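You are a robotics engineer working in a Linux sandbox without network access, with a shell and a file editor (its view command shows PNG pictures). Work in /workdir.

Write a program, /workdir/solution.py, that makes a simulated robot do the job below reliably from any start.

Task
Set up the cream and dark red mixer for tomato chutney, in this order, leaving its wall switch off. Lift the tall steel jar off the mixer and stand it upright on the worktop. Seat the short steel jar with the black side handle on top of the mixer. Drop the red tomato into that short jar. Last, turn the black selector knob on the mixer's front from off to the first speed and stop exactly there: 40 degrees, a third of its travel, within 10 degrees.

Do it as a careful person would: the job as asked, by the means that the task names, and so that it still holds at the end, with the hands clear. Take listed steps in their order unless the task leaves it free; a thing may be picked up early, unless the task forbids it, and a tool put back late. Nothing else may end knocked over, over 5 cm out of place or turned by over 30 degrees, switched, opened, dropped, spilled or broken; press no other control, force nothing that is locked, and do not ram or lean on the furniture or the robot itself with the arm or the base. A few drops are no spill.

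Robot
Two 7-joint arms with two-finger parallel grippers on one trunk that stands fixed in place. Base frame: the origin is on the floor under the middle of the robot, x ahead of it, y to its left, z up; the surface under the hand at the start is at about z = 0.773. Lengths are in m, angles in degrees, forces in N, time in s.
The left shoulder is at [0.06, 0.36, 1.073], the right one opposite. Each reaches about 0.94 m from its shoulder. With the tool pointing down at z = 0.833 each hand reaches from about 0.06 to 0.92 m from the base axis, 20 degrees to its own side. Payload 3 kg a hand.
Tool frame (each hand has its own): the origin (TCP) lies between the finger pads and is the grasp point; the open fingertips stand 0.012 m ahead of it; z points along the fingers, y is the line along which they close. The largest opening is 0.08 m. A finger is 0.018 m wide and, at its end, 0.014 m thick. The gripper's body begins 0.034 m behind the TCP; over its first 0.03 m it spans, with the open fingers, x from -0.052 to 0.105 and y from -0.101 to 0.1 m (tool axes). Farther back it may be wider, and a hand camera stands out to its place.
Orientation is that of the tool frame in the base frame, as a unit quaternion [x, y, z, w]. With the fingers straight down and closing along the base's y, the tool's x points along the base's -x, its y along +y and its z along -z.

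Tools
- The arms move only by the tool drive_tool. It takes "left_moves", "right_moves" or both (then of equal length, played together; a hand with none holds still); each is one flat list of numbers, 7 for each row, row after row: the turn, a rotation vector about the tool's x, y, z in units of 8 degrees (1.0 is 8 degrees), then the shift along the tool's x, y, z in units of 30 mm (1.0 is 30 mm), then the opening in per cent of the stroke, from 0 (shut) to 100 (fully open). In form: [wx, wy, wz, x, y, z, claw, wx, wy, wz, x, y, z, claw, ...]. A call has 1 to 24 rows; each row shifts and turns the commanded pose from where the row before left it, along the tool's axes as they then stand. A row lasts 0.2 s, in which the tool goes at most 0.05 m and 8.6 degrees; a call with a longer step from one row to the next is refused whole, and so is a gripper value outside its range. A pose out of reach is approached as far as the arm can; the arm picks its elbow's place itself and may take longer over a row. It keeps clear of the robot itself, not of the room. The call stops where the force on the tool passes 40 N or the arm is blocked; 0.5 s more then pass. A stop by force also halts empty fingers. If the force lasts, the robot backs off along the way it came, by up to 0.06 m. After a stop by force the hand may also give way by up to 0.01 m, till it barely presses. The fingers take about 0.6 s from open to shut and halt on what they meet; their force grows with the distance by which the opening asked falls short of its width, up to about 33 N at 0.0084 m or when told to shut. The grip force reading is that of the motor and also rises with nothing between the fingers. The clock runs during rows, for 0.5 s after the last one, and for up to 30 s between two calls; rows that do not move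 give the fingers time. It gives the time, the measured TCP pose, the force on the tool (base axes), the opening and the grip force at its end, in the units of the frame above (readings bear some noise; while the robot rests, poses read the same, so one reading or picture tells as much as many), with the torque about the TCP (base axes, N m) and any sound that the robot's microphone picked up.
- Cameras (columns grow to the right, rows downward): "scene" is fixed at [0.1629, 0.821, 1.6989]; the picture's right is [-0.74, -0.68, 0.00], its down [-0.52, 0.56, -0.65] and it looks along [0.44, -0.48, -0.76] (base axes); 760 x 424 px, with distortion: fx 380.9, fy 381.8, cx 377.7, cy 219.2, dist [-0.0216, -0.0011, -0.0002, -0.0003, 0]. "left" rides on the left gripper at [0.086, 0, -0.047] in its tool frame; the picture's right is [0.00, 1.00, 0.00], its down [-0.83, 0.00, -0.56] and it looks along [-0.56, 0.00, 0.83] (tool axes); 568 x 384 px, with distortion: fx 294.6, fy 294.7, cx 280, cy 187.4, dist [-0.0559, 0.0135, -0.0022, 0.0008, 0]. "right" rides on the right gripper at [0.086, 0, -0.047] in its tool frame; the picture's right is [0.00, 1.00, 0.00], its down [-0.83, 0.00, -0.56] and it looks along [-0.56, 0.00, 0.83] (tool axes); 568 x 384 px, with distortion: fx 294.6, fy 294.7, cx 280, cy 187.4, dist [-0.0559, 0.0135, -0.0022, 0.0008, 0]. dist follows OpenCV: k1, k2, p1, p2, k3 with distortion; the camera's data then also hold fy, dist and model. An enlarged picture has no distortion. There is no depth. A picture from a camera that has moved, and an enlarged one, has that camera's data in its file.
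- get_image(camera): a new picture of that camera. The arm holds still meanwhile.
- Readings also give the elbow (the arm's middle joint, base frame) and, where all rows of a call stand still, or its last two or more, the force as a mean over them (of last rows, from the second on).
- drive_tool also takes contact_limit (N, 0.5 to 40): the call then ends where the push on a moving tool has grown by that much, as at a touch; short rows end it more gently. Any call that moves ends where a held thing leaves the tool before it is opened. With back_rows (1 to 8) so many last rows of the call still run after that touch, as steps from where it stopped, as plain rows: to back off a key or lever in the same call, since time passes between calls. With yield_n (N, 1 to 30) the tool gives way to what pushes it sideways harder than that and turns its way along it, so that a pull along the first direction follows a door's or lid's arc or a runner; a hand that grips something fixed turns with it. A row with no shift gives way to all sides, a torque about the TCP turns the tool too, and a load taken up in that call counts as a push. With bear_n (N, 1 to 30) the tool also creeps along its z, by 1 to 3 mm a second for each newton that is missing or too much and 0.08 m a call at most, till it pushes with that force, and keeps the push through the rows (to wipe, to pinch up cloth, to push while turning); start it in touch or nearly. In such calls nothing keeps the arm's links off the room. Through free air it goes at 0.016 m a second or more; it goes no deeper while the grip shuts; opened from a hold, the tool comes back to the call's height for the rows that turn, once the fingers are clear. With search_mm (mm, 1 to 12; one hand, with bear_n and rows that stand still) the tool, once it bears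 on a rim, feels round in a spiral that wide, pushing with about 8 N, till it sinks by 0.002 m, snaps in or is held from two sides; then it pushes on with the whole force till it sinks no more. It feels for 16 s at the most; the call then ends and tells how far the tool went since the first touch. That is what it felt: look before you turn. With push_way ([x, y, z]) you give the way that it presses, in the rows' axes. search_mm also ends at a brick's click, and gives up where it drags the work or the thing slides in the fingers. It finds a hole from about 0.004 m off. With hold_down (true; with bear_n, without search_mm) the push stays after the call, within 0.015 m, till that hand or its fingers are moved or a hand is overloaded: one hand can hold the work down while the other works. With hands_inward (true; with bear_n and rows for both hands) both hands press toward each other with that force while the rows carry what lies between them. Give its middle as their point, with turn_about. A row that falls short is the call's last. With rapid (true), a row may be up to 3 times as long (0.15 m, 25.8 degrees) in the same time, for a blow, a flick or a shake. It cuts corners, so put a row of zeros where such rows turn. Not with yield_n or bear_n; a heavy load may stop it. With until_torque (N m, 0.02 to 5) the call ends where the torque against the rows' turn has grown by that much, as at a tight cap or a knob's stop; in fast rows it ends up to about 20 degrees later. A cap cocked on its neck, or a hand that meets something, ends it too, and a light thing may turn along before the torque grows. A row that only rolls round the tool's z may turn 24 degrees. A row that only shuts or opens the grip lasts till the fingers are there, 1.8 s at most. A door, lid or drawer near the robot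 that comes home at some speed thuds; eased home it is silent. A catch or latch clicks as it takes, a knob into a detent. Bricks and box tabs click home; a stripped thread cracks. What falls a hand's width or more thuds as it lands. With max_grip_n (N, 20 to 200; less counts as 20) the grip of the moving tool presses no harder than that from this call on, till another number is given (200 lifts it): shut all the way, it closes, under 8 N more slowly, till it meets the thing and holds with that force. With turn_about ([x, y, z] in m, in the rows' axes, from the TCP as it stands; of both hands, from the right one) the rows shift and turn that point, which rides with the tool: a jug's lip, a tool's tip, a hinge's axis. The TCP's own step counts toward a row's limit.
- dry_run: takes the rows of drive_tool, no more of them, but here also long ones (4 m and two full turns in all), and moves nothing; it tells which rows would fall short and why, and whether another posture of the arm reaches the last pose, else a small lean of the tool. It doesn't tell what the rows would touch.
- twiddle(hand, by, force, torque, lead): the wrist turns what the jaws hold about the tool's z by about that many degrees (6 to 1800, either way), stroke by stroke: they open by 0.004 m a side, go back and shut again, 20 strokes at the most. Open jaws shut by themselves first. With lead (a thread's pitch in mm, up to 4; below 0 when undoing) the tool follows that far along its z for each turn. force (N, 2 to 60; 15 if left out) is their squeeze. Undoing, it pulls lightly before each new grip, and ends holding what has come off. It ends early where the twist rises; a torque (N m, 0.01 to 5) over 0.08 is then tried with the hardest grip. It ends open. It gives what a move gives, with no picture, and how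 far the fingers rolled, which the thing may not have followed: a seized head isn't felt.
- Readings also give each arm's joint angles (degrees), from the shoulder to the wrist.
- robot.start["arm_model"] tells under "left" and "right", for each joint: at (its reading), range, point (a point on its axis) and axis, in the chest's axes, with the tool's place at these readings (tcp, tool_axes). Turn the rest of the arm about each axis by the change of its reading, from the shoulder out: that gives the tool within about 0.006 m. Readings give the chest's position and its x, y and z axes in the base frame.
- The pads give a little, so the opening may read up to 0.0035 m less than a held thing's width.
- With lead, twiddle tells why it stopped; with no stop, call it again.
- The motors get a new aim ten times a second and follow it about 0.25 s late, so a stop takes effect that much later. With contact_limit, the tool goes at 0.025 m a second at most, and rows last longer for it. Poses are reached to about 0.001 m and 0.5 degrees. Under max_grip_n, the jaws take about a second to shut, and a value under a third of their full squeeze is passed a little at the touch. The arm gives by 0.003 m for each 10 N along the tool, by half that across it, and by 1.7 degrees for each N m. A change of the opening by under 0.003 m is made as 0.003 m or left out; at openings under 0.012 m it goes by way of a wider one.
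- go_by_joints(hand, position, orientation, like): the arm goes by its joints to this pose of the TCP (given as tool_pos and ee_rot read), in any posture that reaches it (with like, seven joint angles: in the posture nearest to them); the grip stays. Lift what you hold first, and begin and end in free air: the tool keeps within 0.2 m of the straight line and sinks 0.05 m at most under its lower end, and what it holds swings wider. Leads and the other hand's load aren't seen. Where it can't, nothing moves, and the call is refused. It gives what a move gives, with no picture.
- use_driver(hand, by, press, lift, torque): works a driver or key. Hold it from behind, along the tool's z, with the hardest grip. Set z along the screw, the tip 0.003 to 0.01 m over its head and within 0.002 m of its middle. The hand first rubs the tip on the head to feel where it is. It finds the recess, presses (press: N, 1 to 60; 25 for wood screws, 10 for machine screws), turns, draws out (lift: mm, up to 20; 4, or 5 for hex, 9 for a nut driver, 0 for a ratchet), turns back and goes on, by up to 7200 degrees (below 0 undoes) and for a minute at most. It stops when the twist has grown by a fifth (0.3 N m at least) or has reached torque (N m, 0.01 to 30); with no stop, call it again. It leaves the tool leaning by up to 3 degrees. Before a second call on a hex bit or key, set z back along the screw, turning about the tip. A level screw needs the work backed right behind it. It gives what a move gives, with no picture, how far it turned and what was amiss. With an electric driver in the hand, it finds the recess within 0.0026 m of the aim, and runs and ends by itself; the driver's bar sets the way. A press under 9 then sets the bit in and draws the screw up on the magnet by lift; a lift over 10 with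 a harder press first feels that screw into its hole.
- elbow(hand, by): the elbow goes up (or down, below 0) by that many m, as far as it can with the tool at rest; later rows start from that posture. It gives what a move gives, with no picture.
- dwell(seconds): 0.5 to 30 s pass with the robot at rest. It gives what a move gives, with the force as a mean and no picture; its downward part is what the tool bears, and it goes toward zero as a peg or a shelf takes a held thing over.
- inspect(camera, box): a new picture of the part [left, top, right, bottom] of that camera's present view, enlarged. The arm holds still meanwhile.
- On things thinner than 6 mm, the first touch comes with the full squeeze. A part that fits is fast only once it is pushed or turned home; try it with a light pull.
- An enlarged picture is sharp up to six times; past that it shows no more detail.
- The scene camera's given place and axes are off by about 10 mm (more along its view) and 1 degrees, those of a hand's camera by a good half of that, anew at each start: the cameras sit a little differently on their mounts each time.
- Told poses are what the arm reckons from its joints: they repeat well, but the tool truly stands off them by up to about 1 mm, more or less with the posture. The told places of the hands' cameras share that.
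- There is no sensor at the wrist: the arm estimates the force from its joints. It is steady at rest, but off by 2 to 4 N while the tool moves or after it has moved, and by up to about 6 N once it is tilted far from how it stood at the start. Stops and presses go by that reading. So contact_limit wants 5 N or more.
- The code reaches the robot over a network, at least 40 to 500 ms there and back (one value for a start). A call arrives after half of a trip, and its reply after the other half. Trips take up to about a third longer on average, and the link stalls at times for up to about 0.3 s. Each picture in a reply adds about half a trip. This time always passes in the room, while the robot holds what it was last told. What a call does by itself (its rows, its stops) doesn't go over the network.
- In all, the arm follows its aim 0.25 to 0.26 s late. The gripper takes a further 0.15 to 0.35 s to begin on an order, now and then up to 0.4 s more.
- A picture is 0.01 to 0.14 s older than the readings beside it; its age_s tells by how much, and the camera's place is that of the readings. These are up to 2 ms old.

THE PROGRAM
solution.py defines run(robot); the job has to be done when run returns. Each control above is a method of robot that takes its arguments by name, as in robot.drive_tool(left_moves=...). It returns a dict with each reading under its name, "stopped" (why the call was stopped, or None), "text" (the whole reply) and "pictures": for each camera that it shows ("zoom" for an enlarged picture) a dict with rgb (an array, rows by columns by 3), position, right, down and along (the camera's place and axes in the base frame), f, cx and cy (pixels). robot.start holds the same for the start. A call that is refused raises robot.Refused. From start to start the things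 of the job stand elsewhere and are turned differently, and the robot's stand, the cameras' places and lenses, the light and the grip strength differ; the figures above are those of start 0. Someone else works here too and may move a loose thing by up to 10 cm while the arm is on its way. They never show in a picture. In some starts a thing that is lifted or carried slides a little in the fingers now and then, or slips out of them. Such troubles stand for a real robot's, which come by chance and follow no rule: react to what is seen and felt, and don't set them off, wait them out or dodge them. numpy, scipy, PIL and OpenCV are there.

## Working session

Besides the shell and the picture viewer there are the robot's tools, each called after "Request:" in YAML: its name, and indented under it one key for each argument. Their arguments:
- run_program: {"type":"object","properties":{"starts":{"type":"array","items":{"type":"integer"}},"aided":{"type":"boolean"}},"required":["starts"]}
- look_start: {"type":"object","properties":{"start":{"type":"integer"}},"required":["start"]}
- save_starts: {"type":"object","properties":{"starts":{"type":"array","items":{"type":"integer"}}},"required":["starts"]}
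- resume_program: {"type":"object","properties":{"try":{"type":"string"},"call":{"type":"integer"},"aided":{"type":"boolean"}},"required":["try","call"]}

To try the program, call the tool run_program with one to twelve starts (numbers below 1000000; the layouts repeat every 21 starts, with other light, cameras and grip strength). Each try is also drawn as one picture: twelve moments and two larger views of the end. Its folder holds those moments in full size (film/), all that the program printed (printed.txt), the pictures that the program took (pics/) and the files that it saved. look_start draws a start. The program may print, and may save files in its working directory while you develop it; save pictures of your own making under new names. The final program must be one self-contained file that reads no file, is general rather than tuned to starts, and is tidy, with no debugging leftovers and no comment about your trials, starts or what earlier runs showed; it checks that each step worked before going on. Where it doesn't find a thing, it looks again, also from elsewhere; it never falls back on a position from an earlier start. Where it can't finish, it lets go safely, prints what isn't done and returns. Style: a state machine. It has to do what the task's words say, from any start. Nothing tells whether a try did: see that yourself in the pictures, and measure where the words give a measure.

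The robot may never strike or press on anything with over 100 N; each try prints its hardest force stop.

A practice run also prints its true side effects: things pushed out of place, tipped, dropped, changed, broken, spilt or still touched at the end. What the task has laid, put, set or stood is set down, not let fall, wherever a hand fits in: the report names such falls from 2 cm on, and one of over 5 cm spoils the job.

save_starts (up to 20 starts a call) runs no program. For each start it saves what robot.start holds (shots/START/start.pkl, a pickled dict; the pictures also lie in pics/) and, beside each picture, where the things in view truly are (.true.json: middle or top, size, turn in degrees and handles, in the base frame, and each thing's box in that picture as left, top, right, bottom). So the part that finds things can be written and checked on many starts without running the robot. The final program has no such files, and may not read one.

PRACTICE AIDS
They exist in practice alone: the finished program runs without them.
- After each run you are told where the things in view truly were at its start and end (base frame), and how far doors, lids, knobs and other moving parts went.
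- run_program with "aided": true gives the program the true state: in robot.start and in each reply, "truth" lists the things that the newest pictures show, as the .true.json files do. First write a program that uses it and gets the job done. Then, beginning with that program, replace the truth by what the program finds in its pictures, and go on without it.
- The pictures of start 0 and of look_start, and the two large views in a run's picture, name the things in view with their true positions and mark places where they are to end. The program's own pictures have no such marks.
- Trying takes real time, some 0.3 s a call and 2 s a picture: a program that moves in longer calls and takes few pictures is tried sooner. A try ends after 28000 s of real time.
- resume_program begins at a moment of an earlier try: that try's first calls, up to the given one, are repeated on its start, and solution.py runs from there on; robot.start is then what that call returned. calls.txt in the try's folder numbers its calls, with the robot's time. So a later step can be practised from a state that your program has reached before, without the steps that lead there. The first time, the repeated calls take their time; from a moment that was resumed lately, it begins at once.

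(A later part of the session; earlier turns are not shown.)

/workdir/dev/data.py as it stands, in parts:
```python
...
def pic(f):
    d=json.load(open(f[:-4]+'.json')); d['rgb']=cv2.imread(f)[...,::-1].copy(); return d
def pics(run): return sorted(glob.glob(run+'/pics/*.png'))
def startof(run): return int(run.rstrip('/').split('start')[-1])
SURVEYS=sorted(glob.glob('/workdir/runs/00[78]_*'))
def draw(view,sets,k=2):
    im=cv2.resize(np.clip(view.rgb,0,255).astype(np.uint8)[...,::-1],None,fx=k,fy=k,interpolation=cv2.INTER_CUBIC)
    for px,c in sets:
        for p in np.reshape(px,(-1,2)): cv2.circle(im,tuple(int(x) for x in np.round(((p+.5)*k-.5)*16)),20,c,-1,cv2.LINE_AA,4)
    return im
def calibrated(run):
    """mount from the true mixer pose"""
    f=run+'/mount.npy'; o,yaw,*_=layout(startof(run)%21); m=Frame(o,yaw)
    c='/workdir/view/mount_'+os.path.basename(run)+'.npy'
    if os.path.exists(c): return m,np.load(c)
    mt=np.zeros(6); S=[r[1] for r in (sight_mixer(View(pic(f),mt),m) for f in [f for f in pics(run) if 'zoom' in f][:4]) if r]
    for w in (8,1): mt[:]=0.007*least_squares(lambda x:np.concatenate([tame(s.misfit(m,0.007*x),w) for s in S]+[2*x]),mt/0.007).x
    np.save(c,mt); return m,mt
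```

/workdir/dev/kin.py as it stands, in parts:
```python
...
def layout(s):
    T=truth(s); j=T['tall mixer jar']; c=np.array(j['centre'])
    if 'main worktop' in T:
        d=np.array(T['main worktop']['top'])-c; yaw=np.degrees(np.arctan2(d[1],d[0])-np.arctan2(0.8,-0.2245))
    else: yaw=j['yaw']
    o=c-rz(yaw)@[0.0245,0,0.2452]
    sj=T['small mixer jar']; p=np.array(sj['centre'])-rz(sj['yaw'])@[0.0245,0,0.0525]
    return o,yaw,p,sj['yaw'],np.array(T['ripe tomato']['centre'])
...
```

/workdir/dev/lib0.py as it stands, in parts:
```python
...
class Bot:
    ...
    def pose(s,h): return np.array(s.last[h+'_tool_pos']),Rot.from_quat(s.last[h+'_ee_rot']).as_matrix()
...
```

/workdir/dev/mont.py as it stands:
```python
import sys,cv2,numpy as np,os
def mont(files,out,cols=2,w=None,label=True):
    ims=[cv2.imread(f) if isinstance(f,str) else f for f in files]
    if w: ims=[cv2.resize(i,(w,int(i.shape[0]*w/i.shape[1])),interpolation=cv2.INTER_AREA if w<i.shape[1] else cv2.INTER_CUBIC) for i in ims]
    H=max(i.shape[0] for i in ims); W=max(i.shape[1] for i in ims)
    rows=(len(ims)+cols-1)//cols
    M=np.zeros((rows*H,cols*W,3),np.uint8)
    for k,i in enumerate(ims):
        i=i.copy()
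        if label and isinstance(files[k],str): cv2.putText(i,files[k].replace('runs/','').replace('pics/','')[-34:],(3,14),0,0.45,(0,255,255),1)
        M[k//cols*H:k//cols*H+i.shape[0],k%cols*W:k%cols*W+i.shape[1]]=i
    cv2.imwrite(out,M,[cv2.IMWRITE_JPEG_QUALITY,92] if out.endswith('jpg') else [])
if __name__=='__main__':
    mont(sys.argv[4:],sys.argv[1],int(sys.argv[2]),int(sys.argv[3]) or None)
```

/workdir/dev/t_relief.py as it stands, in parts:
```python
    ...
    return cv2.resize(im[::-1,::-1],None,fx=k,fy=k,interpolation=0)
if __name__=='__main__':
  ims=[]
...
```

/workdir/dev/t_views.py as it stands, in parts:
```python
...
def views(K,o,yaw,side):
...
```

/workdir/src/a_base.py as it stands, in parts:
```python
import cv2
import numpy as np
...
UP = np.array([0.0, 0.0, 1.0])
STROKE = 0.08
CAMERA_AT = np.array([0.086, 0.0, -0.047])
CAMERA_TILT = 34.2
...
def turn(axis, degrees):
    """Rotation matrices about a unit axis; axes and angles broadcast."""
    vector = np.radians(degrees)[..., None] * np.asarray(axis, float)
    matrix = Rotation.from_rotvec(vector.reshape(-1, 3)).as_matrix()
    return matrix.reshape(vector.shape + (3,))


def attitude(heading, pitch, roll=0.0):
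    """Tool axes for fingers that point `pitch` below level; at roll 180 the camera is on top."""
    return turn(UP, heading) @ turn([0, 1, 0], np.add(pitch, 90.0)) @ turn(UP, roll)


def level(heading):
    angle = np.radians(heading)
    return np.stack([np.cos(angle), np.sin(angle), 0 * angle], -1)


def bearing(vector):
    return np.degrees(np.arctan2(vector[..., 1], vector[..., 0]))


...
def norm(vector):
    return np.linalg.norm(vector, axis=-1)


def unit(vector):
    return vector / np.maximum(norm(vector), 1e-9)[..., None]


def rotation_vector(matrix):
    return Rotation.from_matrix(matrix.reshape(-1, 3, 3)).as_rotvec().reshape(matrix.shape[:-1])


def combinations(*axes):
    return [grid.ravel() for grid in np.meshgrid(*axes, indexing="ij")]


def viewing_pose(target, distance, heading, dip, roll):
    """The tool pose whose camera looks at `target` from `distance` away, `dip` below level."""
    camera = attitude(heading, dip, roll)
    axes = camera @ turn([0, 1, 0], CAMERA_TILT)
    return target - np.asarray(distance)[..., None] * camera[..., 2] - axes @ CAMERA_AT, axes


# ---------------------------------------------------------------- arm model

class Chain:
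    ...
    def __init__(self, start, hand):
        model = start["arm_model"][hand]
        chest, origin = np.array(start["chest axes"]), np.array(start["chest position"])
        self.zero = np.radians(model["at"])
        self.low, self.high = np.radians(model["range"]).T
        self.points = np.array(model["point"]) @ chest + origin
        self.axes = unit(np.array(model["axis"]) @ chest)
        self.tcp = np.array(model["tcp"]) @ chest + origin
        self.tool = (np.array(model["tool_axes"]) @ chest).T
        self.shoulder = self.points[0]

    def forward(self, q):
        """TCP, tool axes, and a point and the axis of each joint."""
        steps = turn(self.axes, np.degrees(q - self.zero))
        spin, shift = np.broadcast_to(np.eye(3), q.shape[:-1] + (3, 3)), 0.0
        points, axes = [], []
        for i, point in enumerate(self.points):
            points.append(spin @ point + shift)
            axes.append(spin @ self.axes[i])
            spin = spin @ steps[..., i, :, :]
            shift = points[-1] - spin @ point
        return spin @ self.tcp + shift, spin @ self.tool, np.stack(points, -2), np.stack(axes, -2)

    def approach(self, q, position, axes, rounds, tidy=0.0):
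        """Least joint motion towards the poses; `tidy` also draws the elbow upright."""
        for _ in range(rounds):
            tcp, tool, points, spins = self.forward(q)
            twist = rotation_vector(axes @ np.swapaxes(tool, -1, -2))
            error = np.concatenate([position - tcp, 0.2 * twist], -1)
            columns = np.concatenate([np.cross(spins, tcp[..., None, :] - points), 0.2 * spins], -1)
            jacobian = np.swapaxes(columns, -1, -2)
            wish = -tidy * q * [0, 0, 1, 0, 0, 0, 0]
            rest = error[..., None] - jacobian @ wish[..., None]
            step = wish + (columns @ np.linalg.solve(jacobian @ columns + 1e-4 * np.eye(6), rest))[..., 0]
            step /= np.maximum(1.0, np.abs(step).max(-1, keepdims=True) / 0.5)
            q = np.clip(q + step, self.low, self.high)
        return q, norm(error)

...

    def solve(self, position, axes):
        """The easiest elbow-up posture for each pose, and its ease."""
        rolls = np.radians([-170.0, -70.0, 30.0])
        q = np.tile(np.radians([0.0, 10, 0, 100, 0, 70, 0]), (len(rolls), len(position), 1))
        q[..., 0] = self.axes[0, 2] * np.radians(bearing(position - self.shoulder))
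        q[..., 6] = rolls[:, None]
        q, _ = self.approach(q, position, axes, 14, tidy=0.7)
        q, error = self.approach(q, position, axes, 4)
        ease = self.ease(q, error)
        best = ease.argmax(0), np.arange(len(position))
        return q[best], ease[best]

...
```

View /workdir/view/a.jpg

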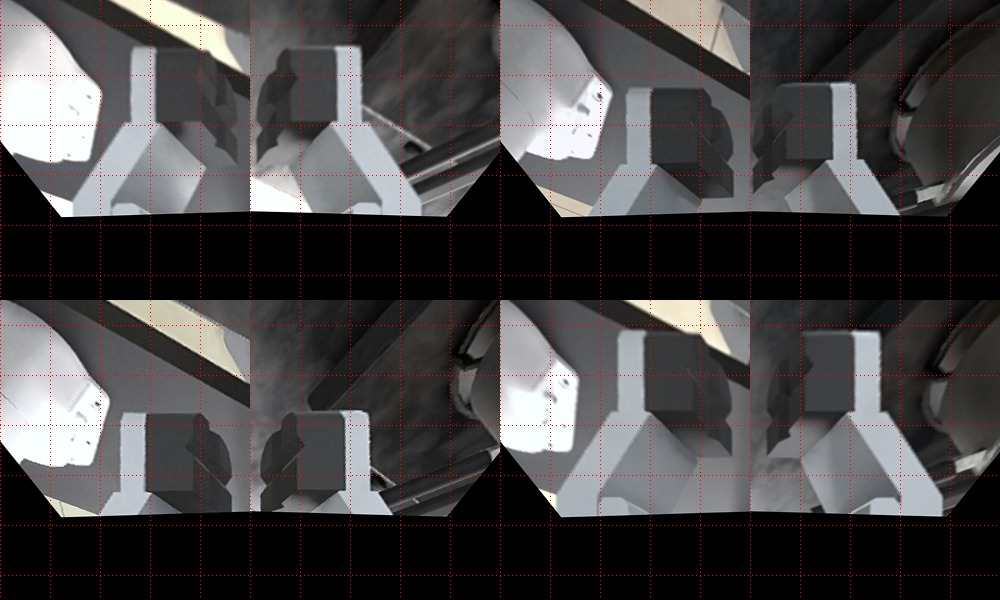

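```bash
cd /workdir && mkdir -p old && cp src/*.py old/ && python3 - <<'EOF'
import re
s=open('src/a_base.py').read()
a=s.index('def viewing_pose'); b=s.index('# ---------------------------------------------------------------- arm model')
s=s[:a]+'''def span(half, step):
    return step * np.arange(-round(half / step), round(half / step) + 1)


def vectors(x, y, z):
    return np.stack(np.broadcast_arrays(x, y, z), -1).astype(float)


class Pose:
    """An origin and three axes (as columns); both may be stacks of many."""

    def __init__(self, origin, axes):
        shape = np.broadcast_shapes(np.shape(origin)[:-1], np.shape(axes)[:-2])
        self.origin = np.broadcast_to(np.asarray(origin, float), shape + (3,))
        self.axes = np.broadcast_to(axes, shape + (3, 3))

    def __getitem__(self, index):
        return Pose(self.origin[index], self.axes[index])

    def __matmul__(self, other):
        return Pose(self.place(other.origin), self.axes @ other.axes)

    @property
    def heading(self):
        return bearing(self.axes[..., 0])

    @property
    def tilt(self):
        return np.degrees(np.arccos(np.clip(self.axes[..., 2, 2], -1.0, 1.0)))

    def place(self, local):
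        return self.origin + np.einsum("...ij,...j->...i", self.axes, np.asarray(local, float))

    def local(self, points):
        return np.einsum("...ji,...j->...i", self.axes, points - self.origin)

    def inverse(self):
        return Pose(self.local(np.zeros(3)), np.swapaxes(self.axes, -1, -2))

    def shifted(self, shift):
        return Pose(self.origin + shift, self.axes)

    def raised(self, height):
        return self.shifted(vectors(0.0, 0.0, height))

    def turned(self, rotation, pivot):
        return Pose(pivot, rotation) @ self.shifted(-pivot)

    def towards(self, other, part):
        twist = np.degrees(rotation_vector(other.axes @ np.swapaxes(self.axes, -1, -2)))
        return Pose(self.origin + part * (other.origin - self.origin),
                    turn(unit(twist), part * norm(twist)) @ self.axes)


def upright(foot, heading=0.0):
    return Pose(foot, turn(UP, heading))


def viewing_pose(target, distance, heading, dip, roll):
    """The tool pose whose camera looks at `target` from `distance` away, `dip` below level."""
    camera = attitude(heading, dip, roll)
    axes = camera @ turn([0, 1, 0], CAMERA_TILT)
    return Pose(target - np.asarray(distance)[..., None] * camera[..., 2] - axes @ CAMERA_AT, axes)


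'''+s[b:]
s=s.replace('''        """TCP, tool axes, and a point and the axis of each joint."""''','''        """The tool's pose, and a point and the axis of each joint."""''')
s=s.replace("return spin @ self.tcp + shift, spin @ self.tool, np.stack(points, -2), np.stack(axes, -2)","return Pose(spin @ self.tcp + shift, spin @ self.tool), np.stack(points, -2), np.stack(axes, -2)")
s=s.replace("def approach(self, q, position, axes, rounds, tidy=0.0):","def approach(self, q, goal, rounds, tidy=0.0):")
s=s.replace('''            tcp, tool, points, spins = self.forward(q)
            twist = rotation_vector(axes @ np.swapaxes(tool, -1, -2))
            error = np.concatenate([position - tcp, 0.2 * twist], -1)
            columns = np.concatenate([np.cross(spins, tcp[..., None, :] - points), 0.2 * spins], -1)''','''            tool, points, spins = self.forward(q)
            twist = rotation_vector(goal.axes @ np.swapaxes(tool.axes, -1, -2))
            error = np.concatenate([goal.origin - tool.origin, 0.2 * twist], -1)
            columns = np.concatenate([np.cross(spins, tool.origin[..., None, :] - points), 0.2 * spins], -1)''')
a=s.index('    def solve(')
s=s[:a]+'''    def solve(self, goal):
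        """The easiest elbow-up posture for each pose, and its ease."""
        q = np.zeros((3,) + goal.origin.shape[:-1] + (7,)) + np.radians([0.0, 10, 0, 100, 0, 70, 0])
        q[..., 0] = self.axes[0, 2] * np.radians(bearing(goal.origin - self.shoulder))
        q.T[6] = np.radians([-170.0, -70.0, 30.0])
        q, _ = self.approach(q, goal, 14, tidy=0.7)
        q, error = self.approach(q, goal, 4)
        ease = self.ease(q, error)
        return np.choose(ease.argmax(0)[..., None], q), ease.max(0)

    def follow(self, path):
        """Postures along a list of poses, and the least ease on the way."""
        q, ease = self.solve(path[0])
        postures = []
        for goal in path:
            q, error = self.approach(q, goal, 4)
            postures.append(q)
            ease = np.minimum(ease, self.ease(q, error))
        return np.array(postures), ease
'''
open('src/a_base.py','w').write(s)
EOF
cat > src/b_view.py <<'EOF'


# ---------------------------------------------------------------- pictures

class View:
    """A picture and its camera. `mount` (turn, shift) corrects how the camera sits."""

    def __init__(self, picture, mount):
        self.rgb = np.asarray(picture["rgb"], np.float32)
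        self.told_at = np.array(picture["position"], float)
        self.told_axes = np.array([picture[name] for name in ("right", "down", "along")], float)
        self.focal = np.array([picture["f"], picture.get("fy", picture["f"])], float)
        self.middle = np.array([picture["cx"], picture["cy"]], float)
        self.lens = np.array(picture.get("dist", np.zeros(5)), float)
        self.size = np.array(self.rgb.shape[1::-1])
        self.mount = mount
        self.grey = self.rgb.mean(2)
        spread = np.ptp(self.rgb, axis=2) / (self.rgb.max(2) + 1.0)
        neutral = (spread < 0.35) & (self.grey > 25) & (self.grey < 240)
        cast = self.rgb[neutral].mean(0) if neutral.any() else np.ones(3)
        self.rgb = self.rgb * (cast.mean() / cast).astype(np.float32)
        self.red = self.rgb[..., 0] - self.rgb[..., 1]
        self.shade = np.log(self.grey + 15.0)

    def camera(self, mount=None):
        mount = self.mount if mount is None else mount
        axes = Rotation.from_rotvec(mount[:3]).as_matrix() @ self.told_axes
        return self.told_at + mount[3:] @ self.told_axes, axes

    @property
    def at(self):
        return self.camera()[0]

    def project(self, points, mount=None):
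        at, axes = self.camera(mount)
        local = (points - at) @ axes.T
        depth = np.maximum(local[..., 2], 1e-3)
        x, y = np.clip(local[..., 0] / depth, -1.6, 1.6), np.clip(local[..., 1] / depth, -1.6, 1.6)
        k1, k2, p1, p2, k3 = self.lens
        r = x * x + y * y
        radial = 1 + r * (k1 + r * (k2 + r * k3))
        bent = [x * radial + 2 * p1 * x * y + p2 * (r + 2 * x * x),
                y * radial + p1 * (r + 2 * y * y) + 2 * p2 * x * y]
        return self.middle + self.focal * np.stack(bent, -1)

    def rays(self, pixels):
        flat = (np.reshape(pixels, (-1, 1, 2)) - self.middle) / self.focal
        flat = cv2.undistortPoints(flat, np.eye(3), self.lens)[:, 0]
        return unit(np.c_[flat, np.ones(len(flat))] @ self.camera()[1])

    def scale(self, point):
        """Pixels to the metre at a point."""
        at, axes = self.camera()
        return self.focal[0] / max((point - at) @ axes[2], 0.02)

    def inside(self, pixels, border=2):
        return ((pixels >= border) & (pixels <= self.size - 1 - border)).all(-1)

    def lay_out(self, image, points):
        """The image's values at a grid of points; NaN where they are out of sight."""
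        pixels = self.project(points).astype(np.float32)
        return cv2.remap(image, pixels, None, cv2.INTER_LINEAR, borderValue=np.nan)

    def trace(self, pose, edges):
        """Pixels of a thing's edges (points, tangents), and the way across them from left to right."""
        points, tangents = edges
        pixels = self.project(pose.place(points))
        along = unit(self.project(pose.place(points + 1e-4 * tangents)) - pixels)
        return pixels, np.stack([-along[..., 1], along[..., 0]], -1)


def sample(image, pixels):
    return ndimage.map_coordinates(image, [pixels[..., 1], pixels[..., 0]], order=1, mode="nearest")


def blur(image, sigma):
    return cv2.GaussianBlur(image, (0, 0), sigma)


def step_across(image, pixels, across, gap):
    """How much an image rises over edges, between `gap` pixels before and behind them."""
    smooth = blur(image, 0.4 * gap)
    return sample(smooth, pixels + gap * across) - sample(smooth, pixels - gap * across)


def circle(radius, height, count=72):
    """Points of a level circle about the z axis, with their tangents."""
    around = np.arange(count) * 360.0 / count
    return radius * level(around) + height * UP, level(around + 90.0)


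def line(start, end, count):
    return np.linspace(start, end, count), np.tile(unit(np.subtract(end, start)), (count, 1))


def joined(curves):
    return [np.concatenate(part) for part in zip(*curves)]


def rise(image, sections):
    slope = ndimage.gaussian_filter1d(sample(image, sections), 2.0, order=1, mode="nearest")
    return np.maximum(slope, 0.0)


def dark_to_light(view, sections):
    return rise(view.grey, sections)


def red_to_cream(view, sections):
    return np.sqrt(rise(view.rgb[..., 1], sections) * rise(-view.red, sections))


class Sighting:
    """Where one picture shows a thing's edges, looked for within `reach` of where `pose` has them."""

    def __init__(self, view, pose, edges, reach, change, tolerance):
        pixels, across = view.trace(pose, edges)
        scale = view.scale(pose.place(edges[0].mean(0)))
        offsets = span(max(reach * scale, 3.0), 0.5)
        response = change(view, pixels[:, None] + offsets[:, None] * across[:, None])
        best = response[:, 1:-1].argmax(1) + 1
        before, top, after = (response[np.arange(len(best)), best + k] for k in (-1, 0, 1))
        part = np.clip(0.5 * (after - before) / np.maximum(2 * top - before - after, 1e-6), -1, 1)
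        pixels = pixels + (offsets[best] + 0.5 * part)[:, None] * across
        clear = (top > 2.0) & (top >= before) & (top >= after) & view.inside(pixels, 4)
        self.view, self.pose, self.noise = view, pose, max(tolerance * scale, 0.5)
        self.points, self.pixels, self.across = edges[0][clear], pixels[clear], across[clear]

    def misfit(self, pose, mount=None):
        offset = self.view.project(pose.place(self.points), mount) - self.pixels
        return (offset * self.across).sum(1) / self.noise


def tame(misfit, width):
    """Misfits squashed so that least squares pays little heed to outliers."""
    return np.sign(misfit) * width * np.sqrt(np.log1p((misfit / width) ** 2))
EOF
cat > src/c_mixer.py <<'EOF'


# ---------------------------------------------------------------- the mixer
# Its pose has the origin at its foot and the x axis from its front to its back.

SEAT_HEIGHT = 0.160
SEAT_RADIUS = 0.056
COLLAR_RADIUS = 0.0678
COLLAR_TOP = 0.182
KNOB = np.array([-0.121, 0.0, 0.068])
KNOB_FACE = np.array([-0.126, 0.0, 0.068])
DIM = dict(cr=0.0678, ch=0.160, br=0.1009, bp=2.8, bh=0.032, d1r=0.0304, d1x=-0.0934, d2r=0.0297, d2x=-0.099, fx=0.009, fi=0.049, fo=0.054, ft=0.012, s0=0.0561, s1=0.0622)


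def mixer_borders(view, mixer):
    """The mixer's borders that face the camera, each with red on its left and cream on its right."""
    D = DIM
    collar, collar_way = circle(D['cr'], D['ch'])
    square, _ = circle(1.0, 0.0)
    band = D['br'] * square / (np.abs(square) ** D['bp']).sum(1, keepdims=True) ** (1 / D['bp'])
    band_way = unit(np.roll(band, 1, 0) - np.roll(band, -1, 0))
    spoke = circle(1.0, 0.0, 36)[0][:, ::-1]
    dial_way = np.cross([-1, 0, 0], spoke)
    points, tangents, facing = joined([(collar, collar_way, np.cross(collar_way, UP)),
                                       (band + D['bh'] * UP, band_way, np.cross(UP, band_way)),
                                       (D['d1r'] * spoke + [D['d1x'], 0, KNOB[2]], dial_way, spoke),
                                       (D['d2r'] * spoke + [D['d2x'], 0, KNOB[2]], dial_way, -spoke)])
    seen = (facing * unit(mixer.local(view.at) - points)).sum(1) > 0.12
    return points[seen], tangents[seen]


def match_mixer(view, guess, reach, step, turns):
    """The mixer pose on a grid round `guess` that suits the picture best, and its score."""
    shifts = vectors(*combinations(span(reach[0], step), span(reach[1], step)), 0.0)
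    gap = max(1.5, 0.7 * step * view.scale(guess.origin))
    best = guess, 0.0
    for extra in turns:
        mixer = upright(guess.origin, guess.heading + extra)
        pixels, across = view.trace(mixer.shifted(shifts[:, None]), mixer_borders(view, mixer))
        change = np.minimum(-step_across(view.red, pixels, across, gap) / 25.0,
                            step_across(view.rgb[..., 1], pixels, across, gap) / 60.0)
        score = (np.clip(change, 0, 1) * view.inside(pixels)).mean(1)
        if score.max() > best[1]:
            best = mixer.shifted(shifts[score.argmax()]), score.max()
    return best


def fit_mixer(sightings, guess, width, mount=None, fingers=()):
    """The mixer pose that suits the sightings; given a `mount`, that is calibrated as well."""
    def mixer_at(x):
        return upright(guess.origin + 0.01 * x[:3], guess.heading + 5.0 * x[3])

    def misfits(x):
        trial = None if mount is None else 0.007 * x[4:]
        edges = [s.misfit(mixer_at(x), trial) for s in sightings] + [s.misfit(s.pose, trial) for s in fingers]
        return np.concatenate([tame(np.concatenate(edges), width), 0.3 * x[:4], 2.0 * x[4:]])

    x = least_squares(misfits, np.zeros(4) if mount is None else np.r_[np.zeros(4), mount / 0.007]).x
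    if mount is not None:
        mount[:] = 0.007 * x[4:]
    return mixer_at(x)


def sight_mixer(view, guess):
    """The mixer's borders and pose in one picture, near `guess`; None if they are not there."""
    mixer, _ = match_mixer(view, guess, (0.12, 0.12), 0.008, [0])
    mixer, _ = match_mixer(view, mixer, (0.012, 0.012), 0.003, span(20, 4))
    for reach in (0.006, 0.004, 0.003):
        sighting = Sighting(view, mixer, mixer_borders(view, mixer), reach, red_to_cream, 0.0005)
        mixer = sighting.pose = fit_mixer([sighting], mixer, 3.0)
    return sighting if (np.abs(sighting.misfit(mixer)) < 3.0).sum() >= 30 else None


def find_mixer(views):
    """A first pose of the mixer from any pictures that may show it."""
    ahead = upright([0.8, 0.0, ROUGH_WORKTOP])
    matches = [(*match_mixer(view, ahead, (0.3, 0.75), 0.012, [0]), view) for view in views]
    for mixer, score, view in sorted(matches, key=lambda match: -match[1]):
        sighting = sight_mixer(view, mixer) if score > 0.15 else None
        if sighting:
            return sighting.pose
    return None


def finger_edges(side):
    """The outline of an open finger's light back in the tool's axes, with the light on its right."""
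    D = DIM; x = D['fx']
    points, tangents = joined([line([x, D['fi'], -0.002], [x, D['fi'], 0.010], 12),
                               line([x, 0.0502, D['ft']], [x, 0.0528, D['ft']], 8),
                               line([x, D['fo'], 0.010], [x, D['fo'], -0.001], 12),
                               line([x, D['s0'], -0.005], [x, D['s1'], -0.015], 10)])
    return points * [1, side, 1], side * tangents * [1, side, 1]


def sight_fingers(views, tool):
    """Both open fingers, against the darkest background that the views offer; `tool` goes with the last."""
    view = copy.copy(views[-1])
    view.grey = np.min([each.grey for each in views], 0)
    shifts = vectors(0.0, *combinations(span(0.016, 0.0008), span(0.024, 0.0008)))
    trials = Pose(tool.place(shifts), tool.axes)
    sightings = []
    for edges in map(finger_edges, (-1, 1)):
        pixels, across = view.trace(trials[:, None], edges)
        score = (np.tanh(step_across(view.grey, pixels, across, 3.0) / 25.0) * view.inside(pixels)).mean(1)
        if score.max() > 0.6:
            sightings.append(Sighting(view, trials[score.argmax()], edges, 0.0012, dark_to_light, 0.0002))
            sightings[-1].pose = tool
    return sightings
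EOF
sed -i 's/^import cv2$/import copy\n\nimport cv2/; s/^STROKE = 0.08$/ROUGH_WORKTOP = 0.773\nSTROKE = 0.08/' src/a_base.py
python3 - <<'EOF'
s=open('/workdir/dev/data.py').read()
s=s[:s.index('def calibrated')]+'''def tool_of(v,hand):
    T=v.told_axes.T@np.array([[0,1,0],[-1,0,0],[0,0,1.]])@turn([0,1,0],CAMERA_TILT)
    return Pose(v.told_at-T@({'left':[0.0859,-0.0005,-0.0475],'right':[0.0866,-0.0002,-0.0473]}[hand]),T)
'''
open('/workdir/dev/data.py','w').write(s)
EOF
cat > dev/t_cal.py <<'EOF'
from data import *
ims=[]; ALL=[]
for run in SURVEYS:
    P=pics(run); hand='left' if 'left' in P[-1] else 'right'; o,yaw,sj,sy,tom=layout(startof(run)%21); true=upright(o,yaw); mt=np.zeros(6)
    S=[s for s in (sight_mixer(View(pic(f),mt),true) for f in P if 'zoom' in f) if s]
    V=[View(pic(f),mt) for f in P[4:10] if hand in f]; F=sight_fingers(V,tool_of(V[-1],hand))
    m=true
    for w in (30,5,1): m=fit_mixer(S,m,w,mt,F)
    print(startof(run),hand,len(S),len(F),'err',((m.origin-o)*1000).round(1),'%.1f'%(m.heading-yaw),'mount',np.degrees(mt[:3]).round(2),(mt[3:]*1000).round(1),'res',[round(float(np.median(np.abs(s.misfit(m)))),1) for s in S],[round(float(np.median(np.abs(s.misfit(s.pose)))),1) for s in F])
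    ALL.append((true,mt,S,F))
    if F:
        v=F[0].view; v.rgb=np.repeat(v.grey[...,None],3,2); ims.append(draw(v,[(s.pixels,(0,0,255)) for s in F],1)[240:])
mont(ims[:8],'/workdir/view/a.jpg',2)
EOF
cd dev; python3 t_cal.py
```

```text
0 right 2 2 err [ 4.3 -0.3 -4.6] -0.2 mount [-0.02  0.24 -0.13] [ 1.7  2.1 -4.2] res [0.3, 0.3] [0.2, 0.3]
10 right 2 2 err [ 4.7  0.1 -4.7] 0.4 mount [ 0.24  0.36 -0.01] [-3.6  1.3  9. ] res [0.3, 0.3] [0.3, 0.5]
3 right 2 2 err [ 3.1 -1.8 -4.6] -0.2 mount [-0.23  0.07  0.26] [ 3.8 -5.4  1.3] res [0.4, 0.4] [0.3, 0.4]
9 left 2 2 err [ 2.8 -0.9 -4.8] 0.3 mount [-0.32  0.08  0.44] [ 4.2 -5.9  0.6] res [0.3, 0.3] [0.3, 0.2]
22 right 3 2 err [ 2.   0.2 -3.7] 0.1 mount [ 0.52 -0.22 -0.37] [ 2.1 -3.1  2.6] res [0.5, 0.7, 0.3] [0.3, 0.5]
23 right 3 2 err [ 2.5  0.4 -4.4] 0.1 mount [ 0.02 -0.51  0.07] [ 1.7  3.1 -1.5] res [0.6, 0.7, 0.3] [0.4, 0.7]
26 right 3 2 err [ 4.4 -0.1 -3.1] -0.0 mount [ 0.16 -0.42  0.15] [ 3.7 -1.6 -5.8] res [0.3, 0.7, 0.6] [0.3, 0.2]
27 right 3 2 err [ 2.9  2.  -3.4] -0.2 mount [-0.1  -0.02 -0.16] [ 1.4 -4.   9.6] res [0.4, 0.7, 0.3] [0.3, 0.4]
28 right 3 2 err [ 1.8  0.4 -2.8] -0.2 mount [ 0.42  0.12 -0.7 ] [ 4.3 -5.  13.5] res [0.6, 1.0, 0.7] [0.3, 0.3]
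29 right 3 2 err [ 1.4 -1.5 -3.3] -0.1 mount [ 0.02 -0.08 -0.09] [ 0.4 -0.9  8.6] res [0.4, 0.7, 0.3] [0.4, 0.3]
33 right 3 2 err [ 2.9  0.5 -4. ] 0.1 mount [ 0.2  -0.82  0.  ] [ 6.4  5.9 -7.7] res [0.6, 0.4, 0.3] [0.4, 0.5]
35 right 3 2 err [ 3.3  1.7 -3.9] -0.0 mount [0.68 0.05 0.07] [ 0.5  4.3 -0.9] res [0.3, 0.6, 0.4] [0.2, 0.6]
36 left 3 2 err [ 1.7  0.1 -2.6] 0.1 mount [ 0.24 -0.05 -0.28] [5.5 4.4 0.9] res [0.5, 0.6, 0.3] [0.3, 0.5]
41 left 3 2 err [ 2.8 -0.9 -3. ] 0.3 mount [ 0.09 -0.45  0.23] [ 3.7 -4.4 -5.5] res [0.3, 0.6, 0.5] [0.4, 0.2]
```

View /workdir/view/a.jpg

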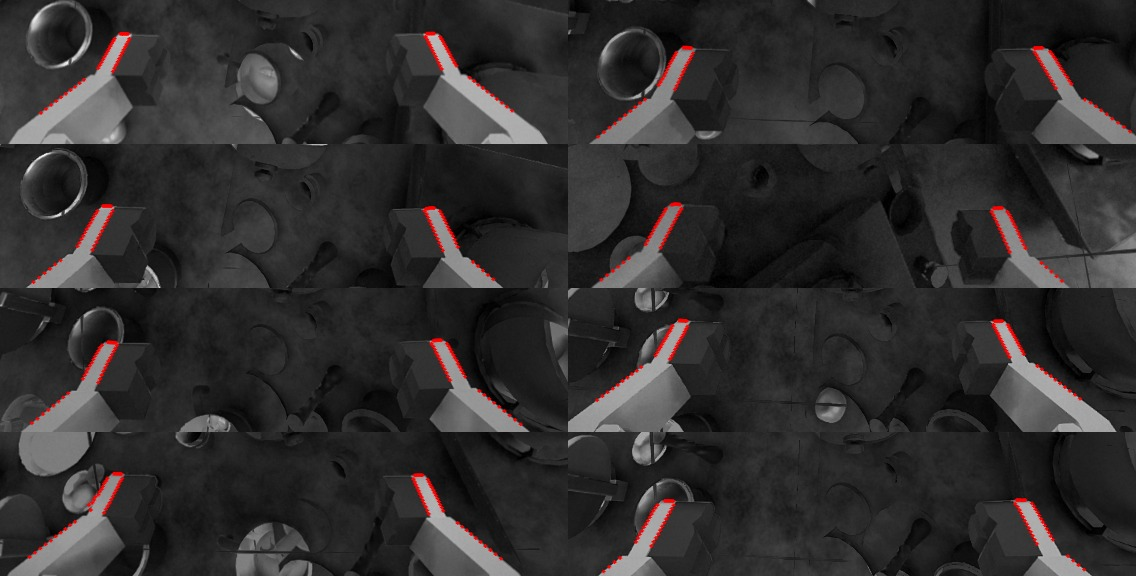

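```bash
cd /workdir/dev && cat > fitdims.py <<'EOF'
from data import *
import data
class Eye: 
    at=None
def allpts():
    D=DIM
    collar,_=circle(D['cr'],D['ch']); sq,_=circle(1.,0.); band=D['br']*sq/(np.abs(sq)**D['bp']).sum(1,keepdims=True)**(1/D['bp']); sp=circle(1.,0.,36)[0][:,::-1]
    return np.concatenate([collar,band+D['bh']*UP,D['d1r']*sp+[D['d1x'],0,KNOB[2]],D['d2r']*sp+[D['d2x'],0,KNOB[2]],finger_edges(-1)[0],finger_edges(1)[0]])
def fit(ALL):
    P0=allpts(); K=list(DIM); x0=np.array([DIM[k] for k in K]); sc=np.array([0.1 if k=='bp' else 0.001 for k in K])
    for true,mt,S,F in ALL:
        for s in S+F: s.idx=norm(s.points[:,None]-P0).argmin(1)
    def res(x,w):
        DIM.update(zip(K,x0+sc*x[:len(K)])); P=allpts(); out=[0.5*x[:len(K)]]
        for i,(true,mt,S,F) in enumerate(ALL):
            y=x[len(K)+9*i:len(K)+9*i+9]; m=true.shifted(0.001*y[6:]); out+=[2*y[:6],6*y[6:]]
            for s in S+F:
                s.points=P[s.idx]; out.append(tame(s.misfit(m if s in S else s.pose,0.007*y[:6]),w))
        return np.concatenate(out)
    x=np.concatenate([np.zeros(len(K))]+[np.r_[a[1]/0.007,0,0,0] for a in ALL])
    for w in (20,2): x=least_squares(res,x,args=(w,),max_nfev=12).x
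    res(x,1); print('DIM = dict('+', '.join('%s=%.4f'%kv for kv in DIM.items())+')'); Y=x[len(K):].reshape(-1,9); print(Y.mean(0)*[.4,.4,.4,7,7,7,1,1,1],Y.std(0)*[.4,.4,.4,7,7,7,1,1,1])
    import re; s=open('/workdir/src/c_mixer.py').read(); open('/workdir/src/c_mixer.py','w').write(re.sub(r'DIM = dict.*','DIM = dict('+', '.join('%s=%.4f'%kv for kv in DIM.items())+')',s))
if __name__=='__main__':
    import io,contextlib
    with contextlib.redirect_stdout(io.StringIO()): from t_cal import ALL
    fit(ALL)
EOF
time python3 fitdims.py; python3 t_cal.py | cut -c1-50
```

```text
DIM = dict(cr=0.0679, ch=0.1595, br=0.1011, bp=2.7567, bh=0.0321, d1r=0.0301, d1x=-0.0933, d2r=0.0292, d2x=-0.0995, fx=0.0081, fi=0.0506, fo=0.0557, ft=0.0101, s0=0.0565, s1=0.0633)
[ 0.1652 -0.1544 -0.0255  2.5463 -0.015  -2.4968  0.0831  0.0336  0.0866] [0.2545 0.2932 0.2691 2.6351 4.1423 6.5141 0.5216 0.6836 0.2829]
0 right 2 2 err [ 0.4 -0.6  0.5] -0.2 mount [ 0.02
10 right 2 2 err [1.2 0.8 0.2] 0.5 mount [0.27 0.1
3 right 2 2 err [-0.4 -1.6  0. ] -0.0 mount [-0.17
9 left 2 2 err [-0.6 -0.6 -0.3] 0.1 mount [-0.27  
22 right 3 2 err [-0.5 -0.4  0. ] 0.1 mount [ 0.56
23 right 3 2 err [-0.1  0.1 -0.6] 0.2 mount [ 0.04
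26 right 3 2 err [1.5 0.4 1. ] 0.1 mount [ 0.22 -0
27 right 3 2 err [0.3 1.3 0.4] -0.2 mount [-0.06 -
28 right 3 2 err [-0.8  0.8  1. ] 0.0 mount [ 0.46
29 right 3 2 err [-1.  -1.6  0.3] -0.1 mount [ 0.0
33 right 3 2 err [ 0.5  0.2 -0.5] 0.0 mount [ 0.18
35 right 3 2 err [ 0.7  1.5 -0.2] 0.0 mount [0.68 
36 left 3 2 err [-0.7  0.7  1.1] 0.0 mount [ 0.24 
41 left 3 2 err [ 0.4 -0.2  0.6] 0.2 mount [ 0.14 
real	0m15.860s
user	0m18.270s
sys	0m0.264s
```

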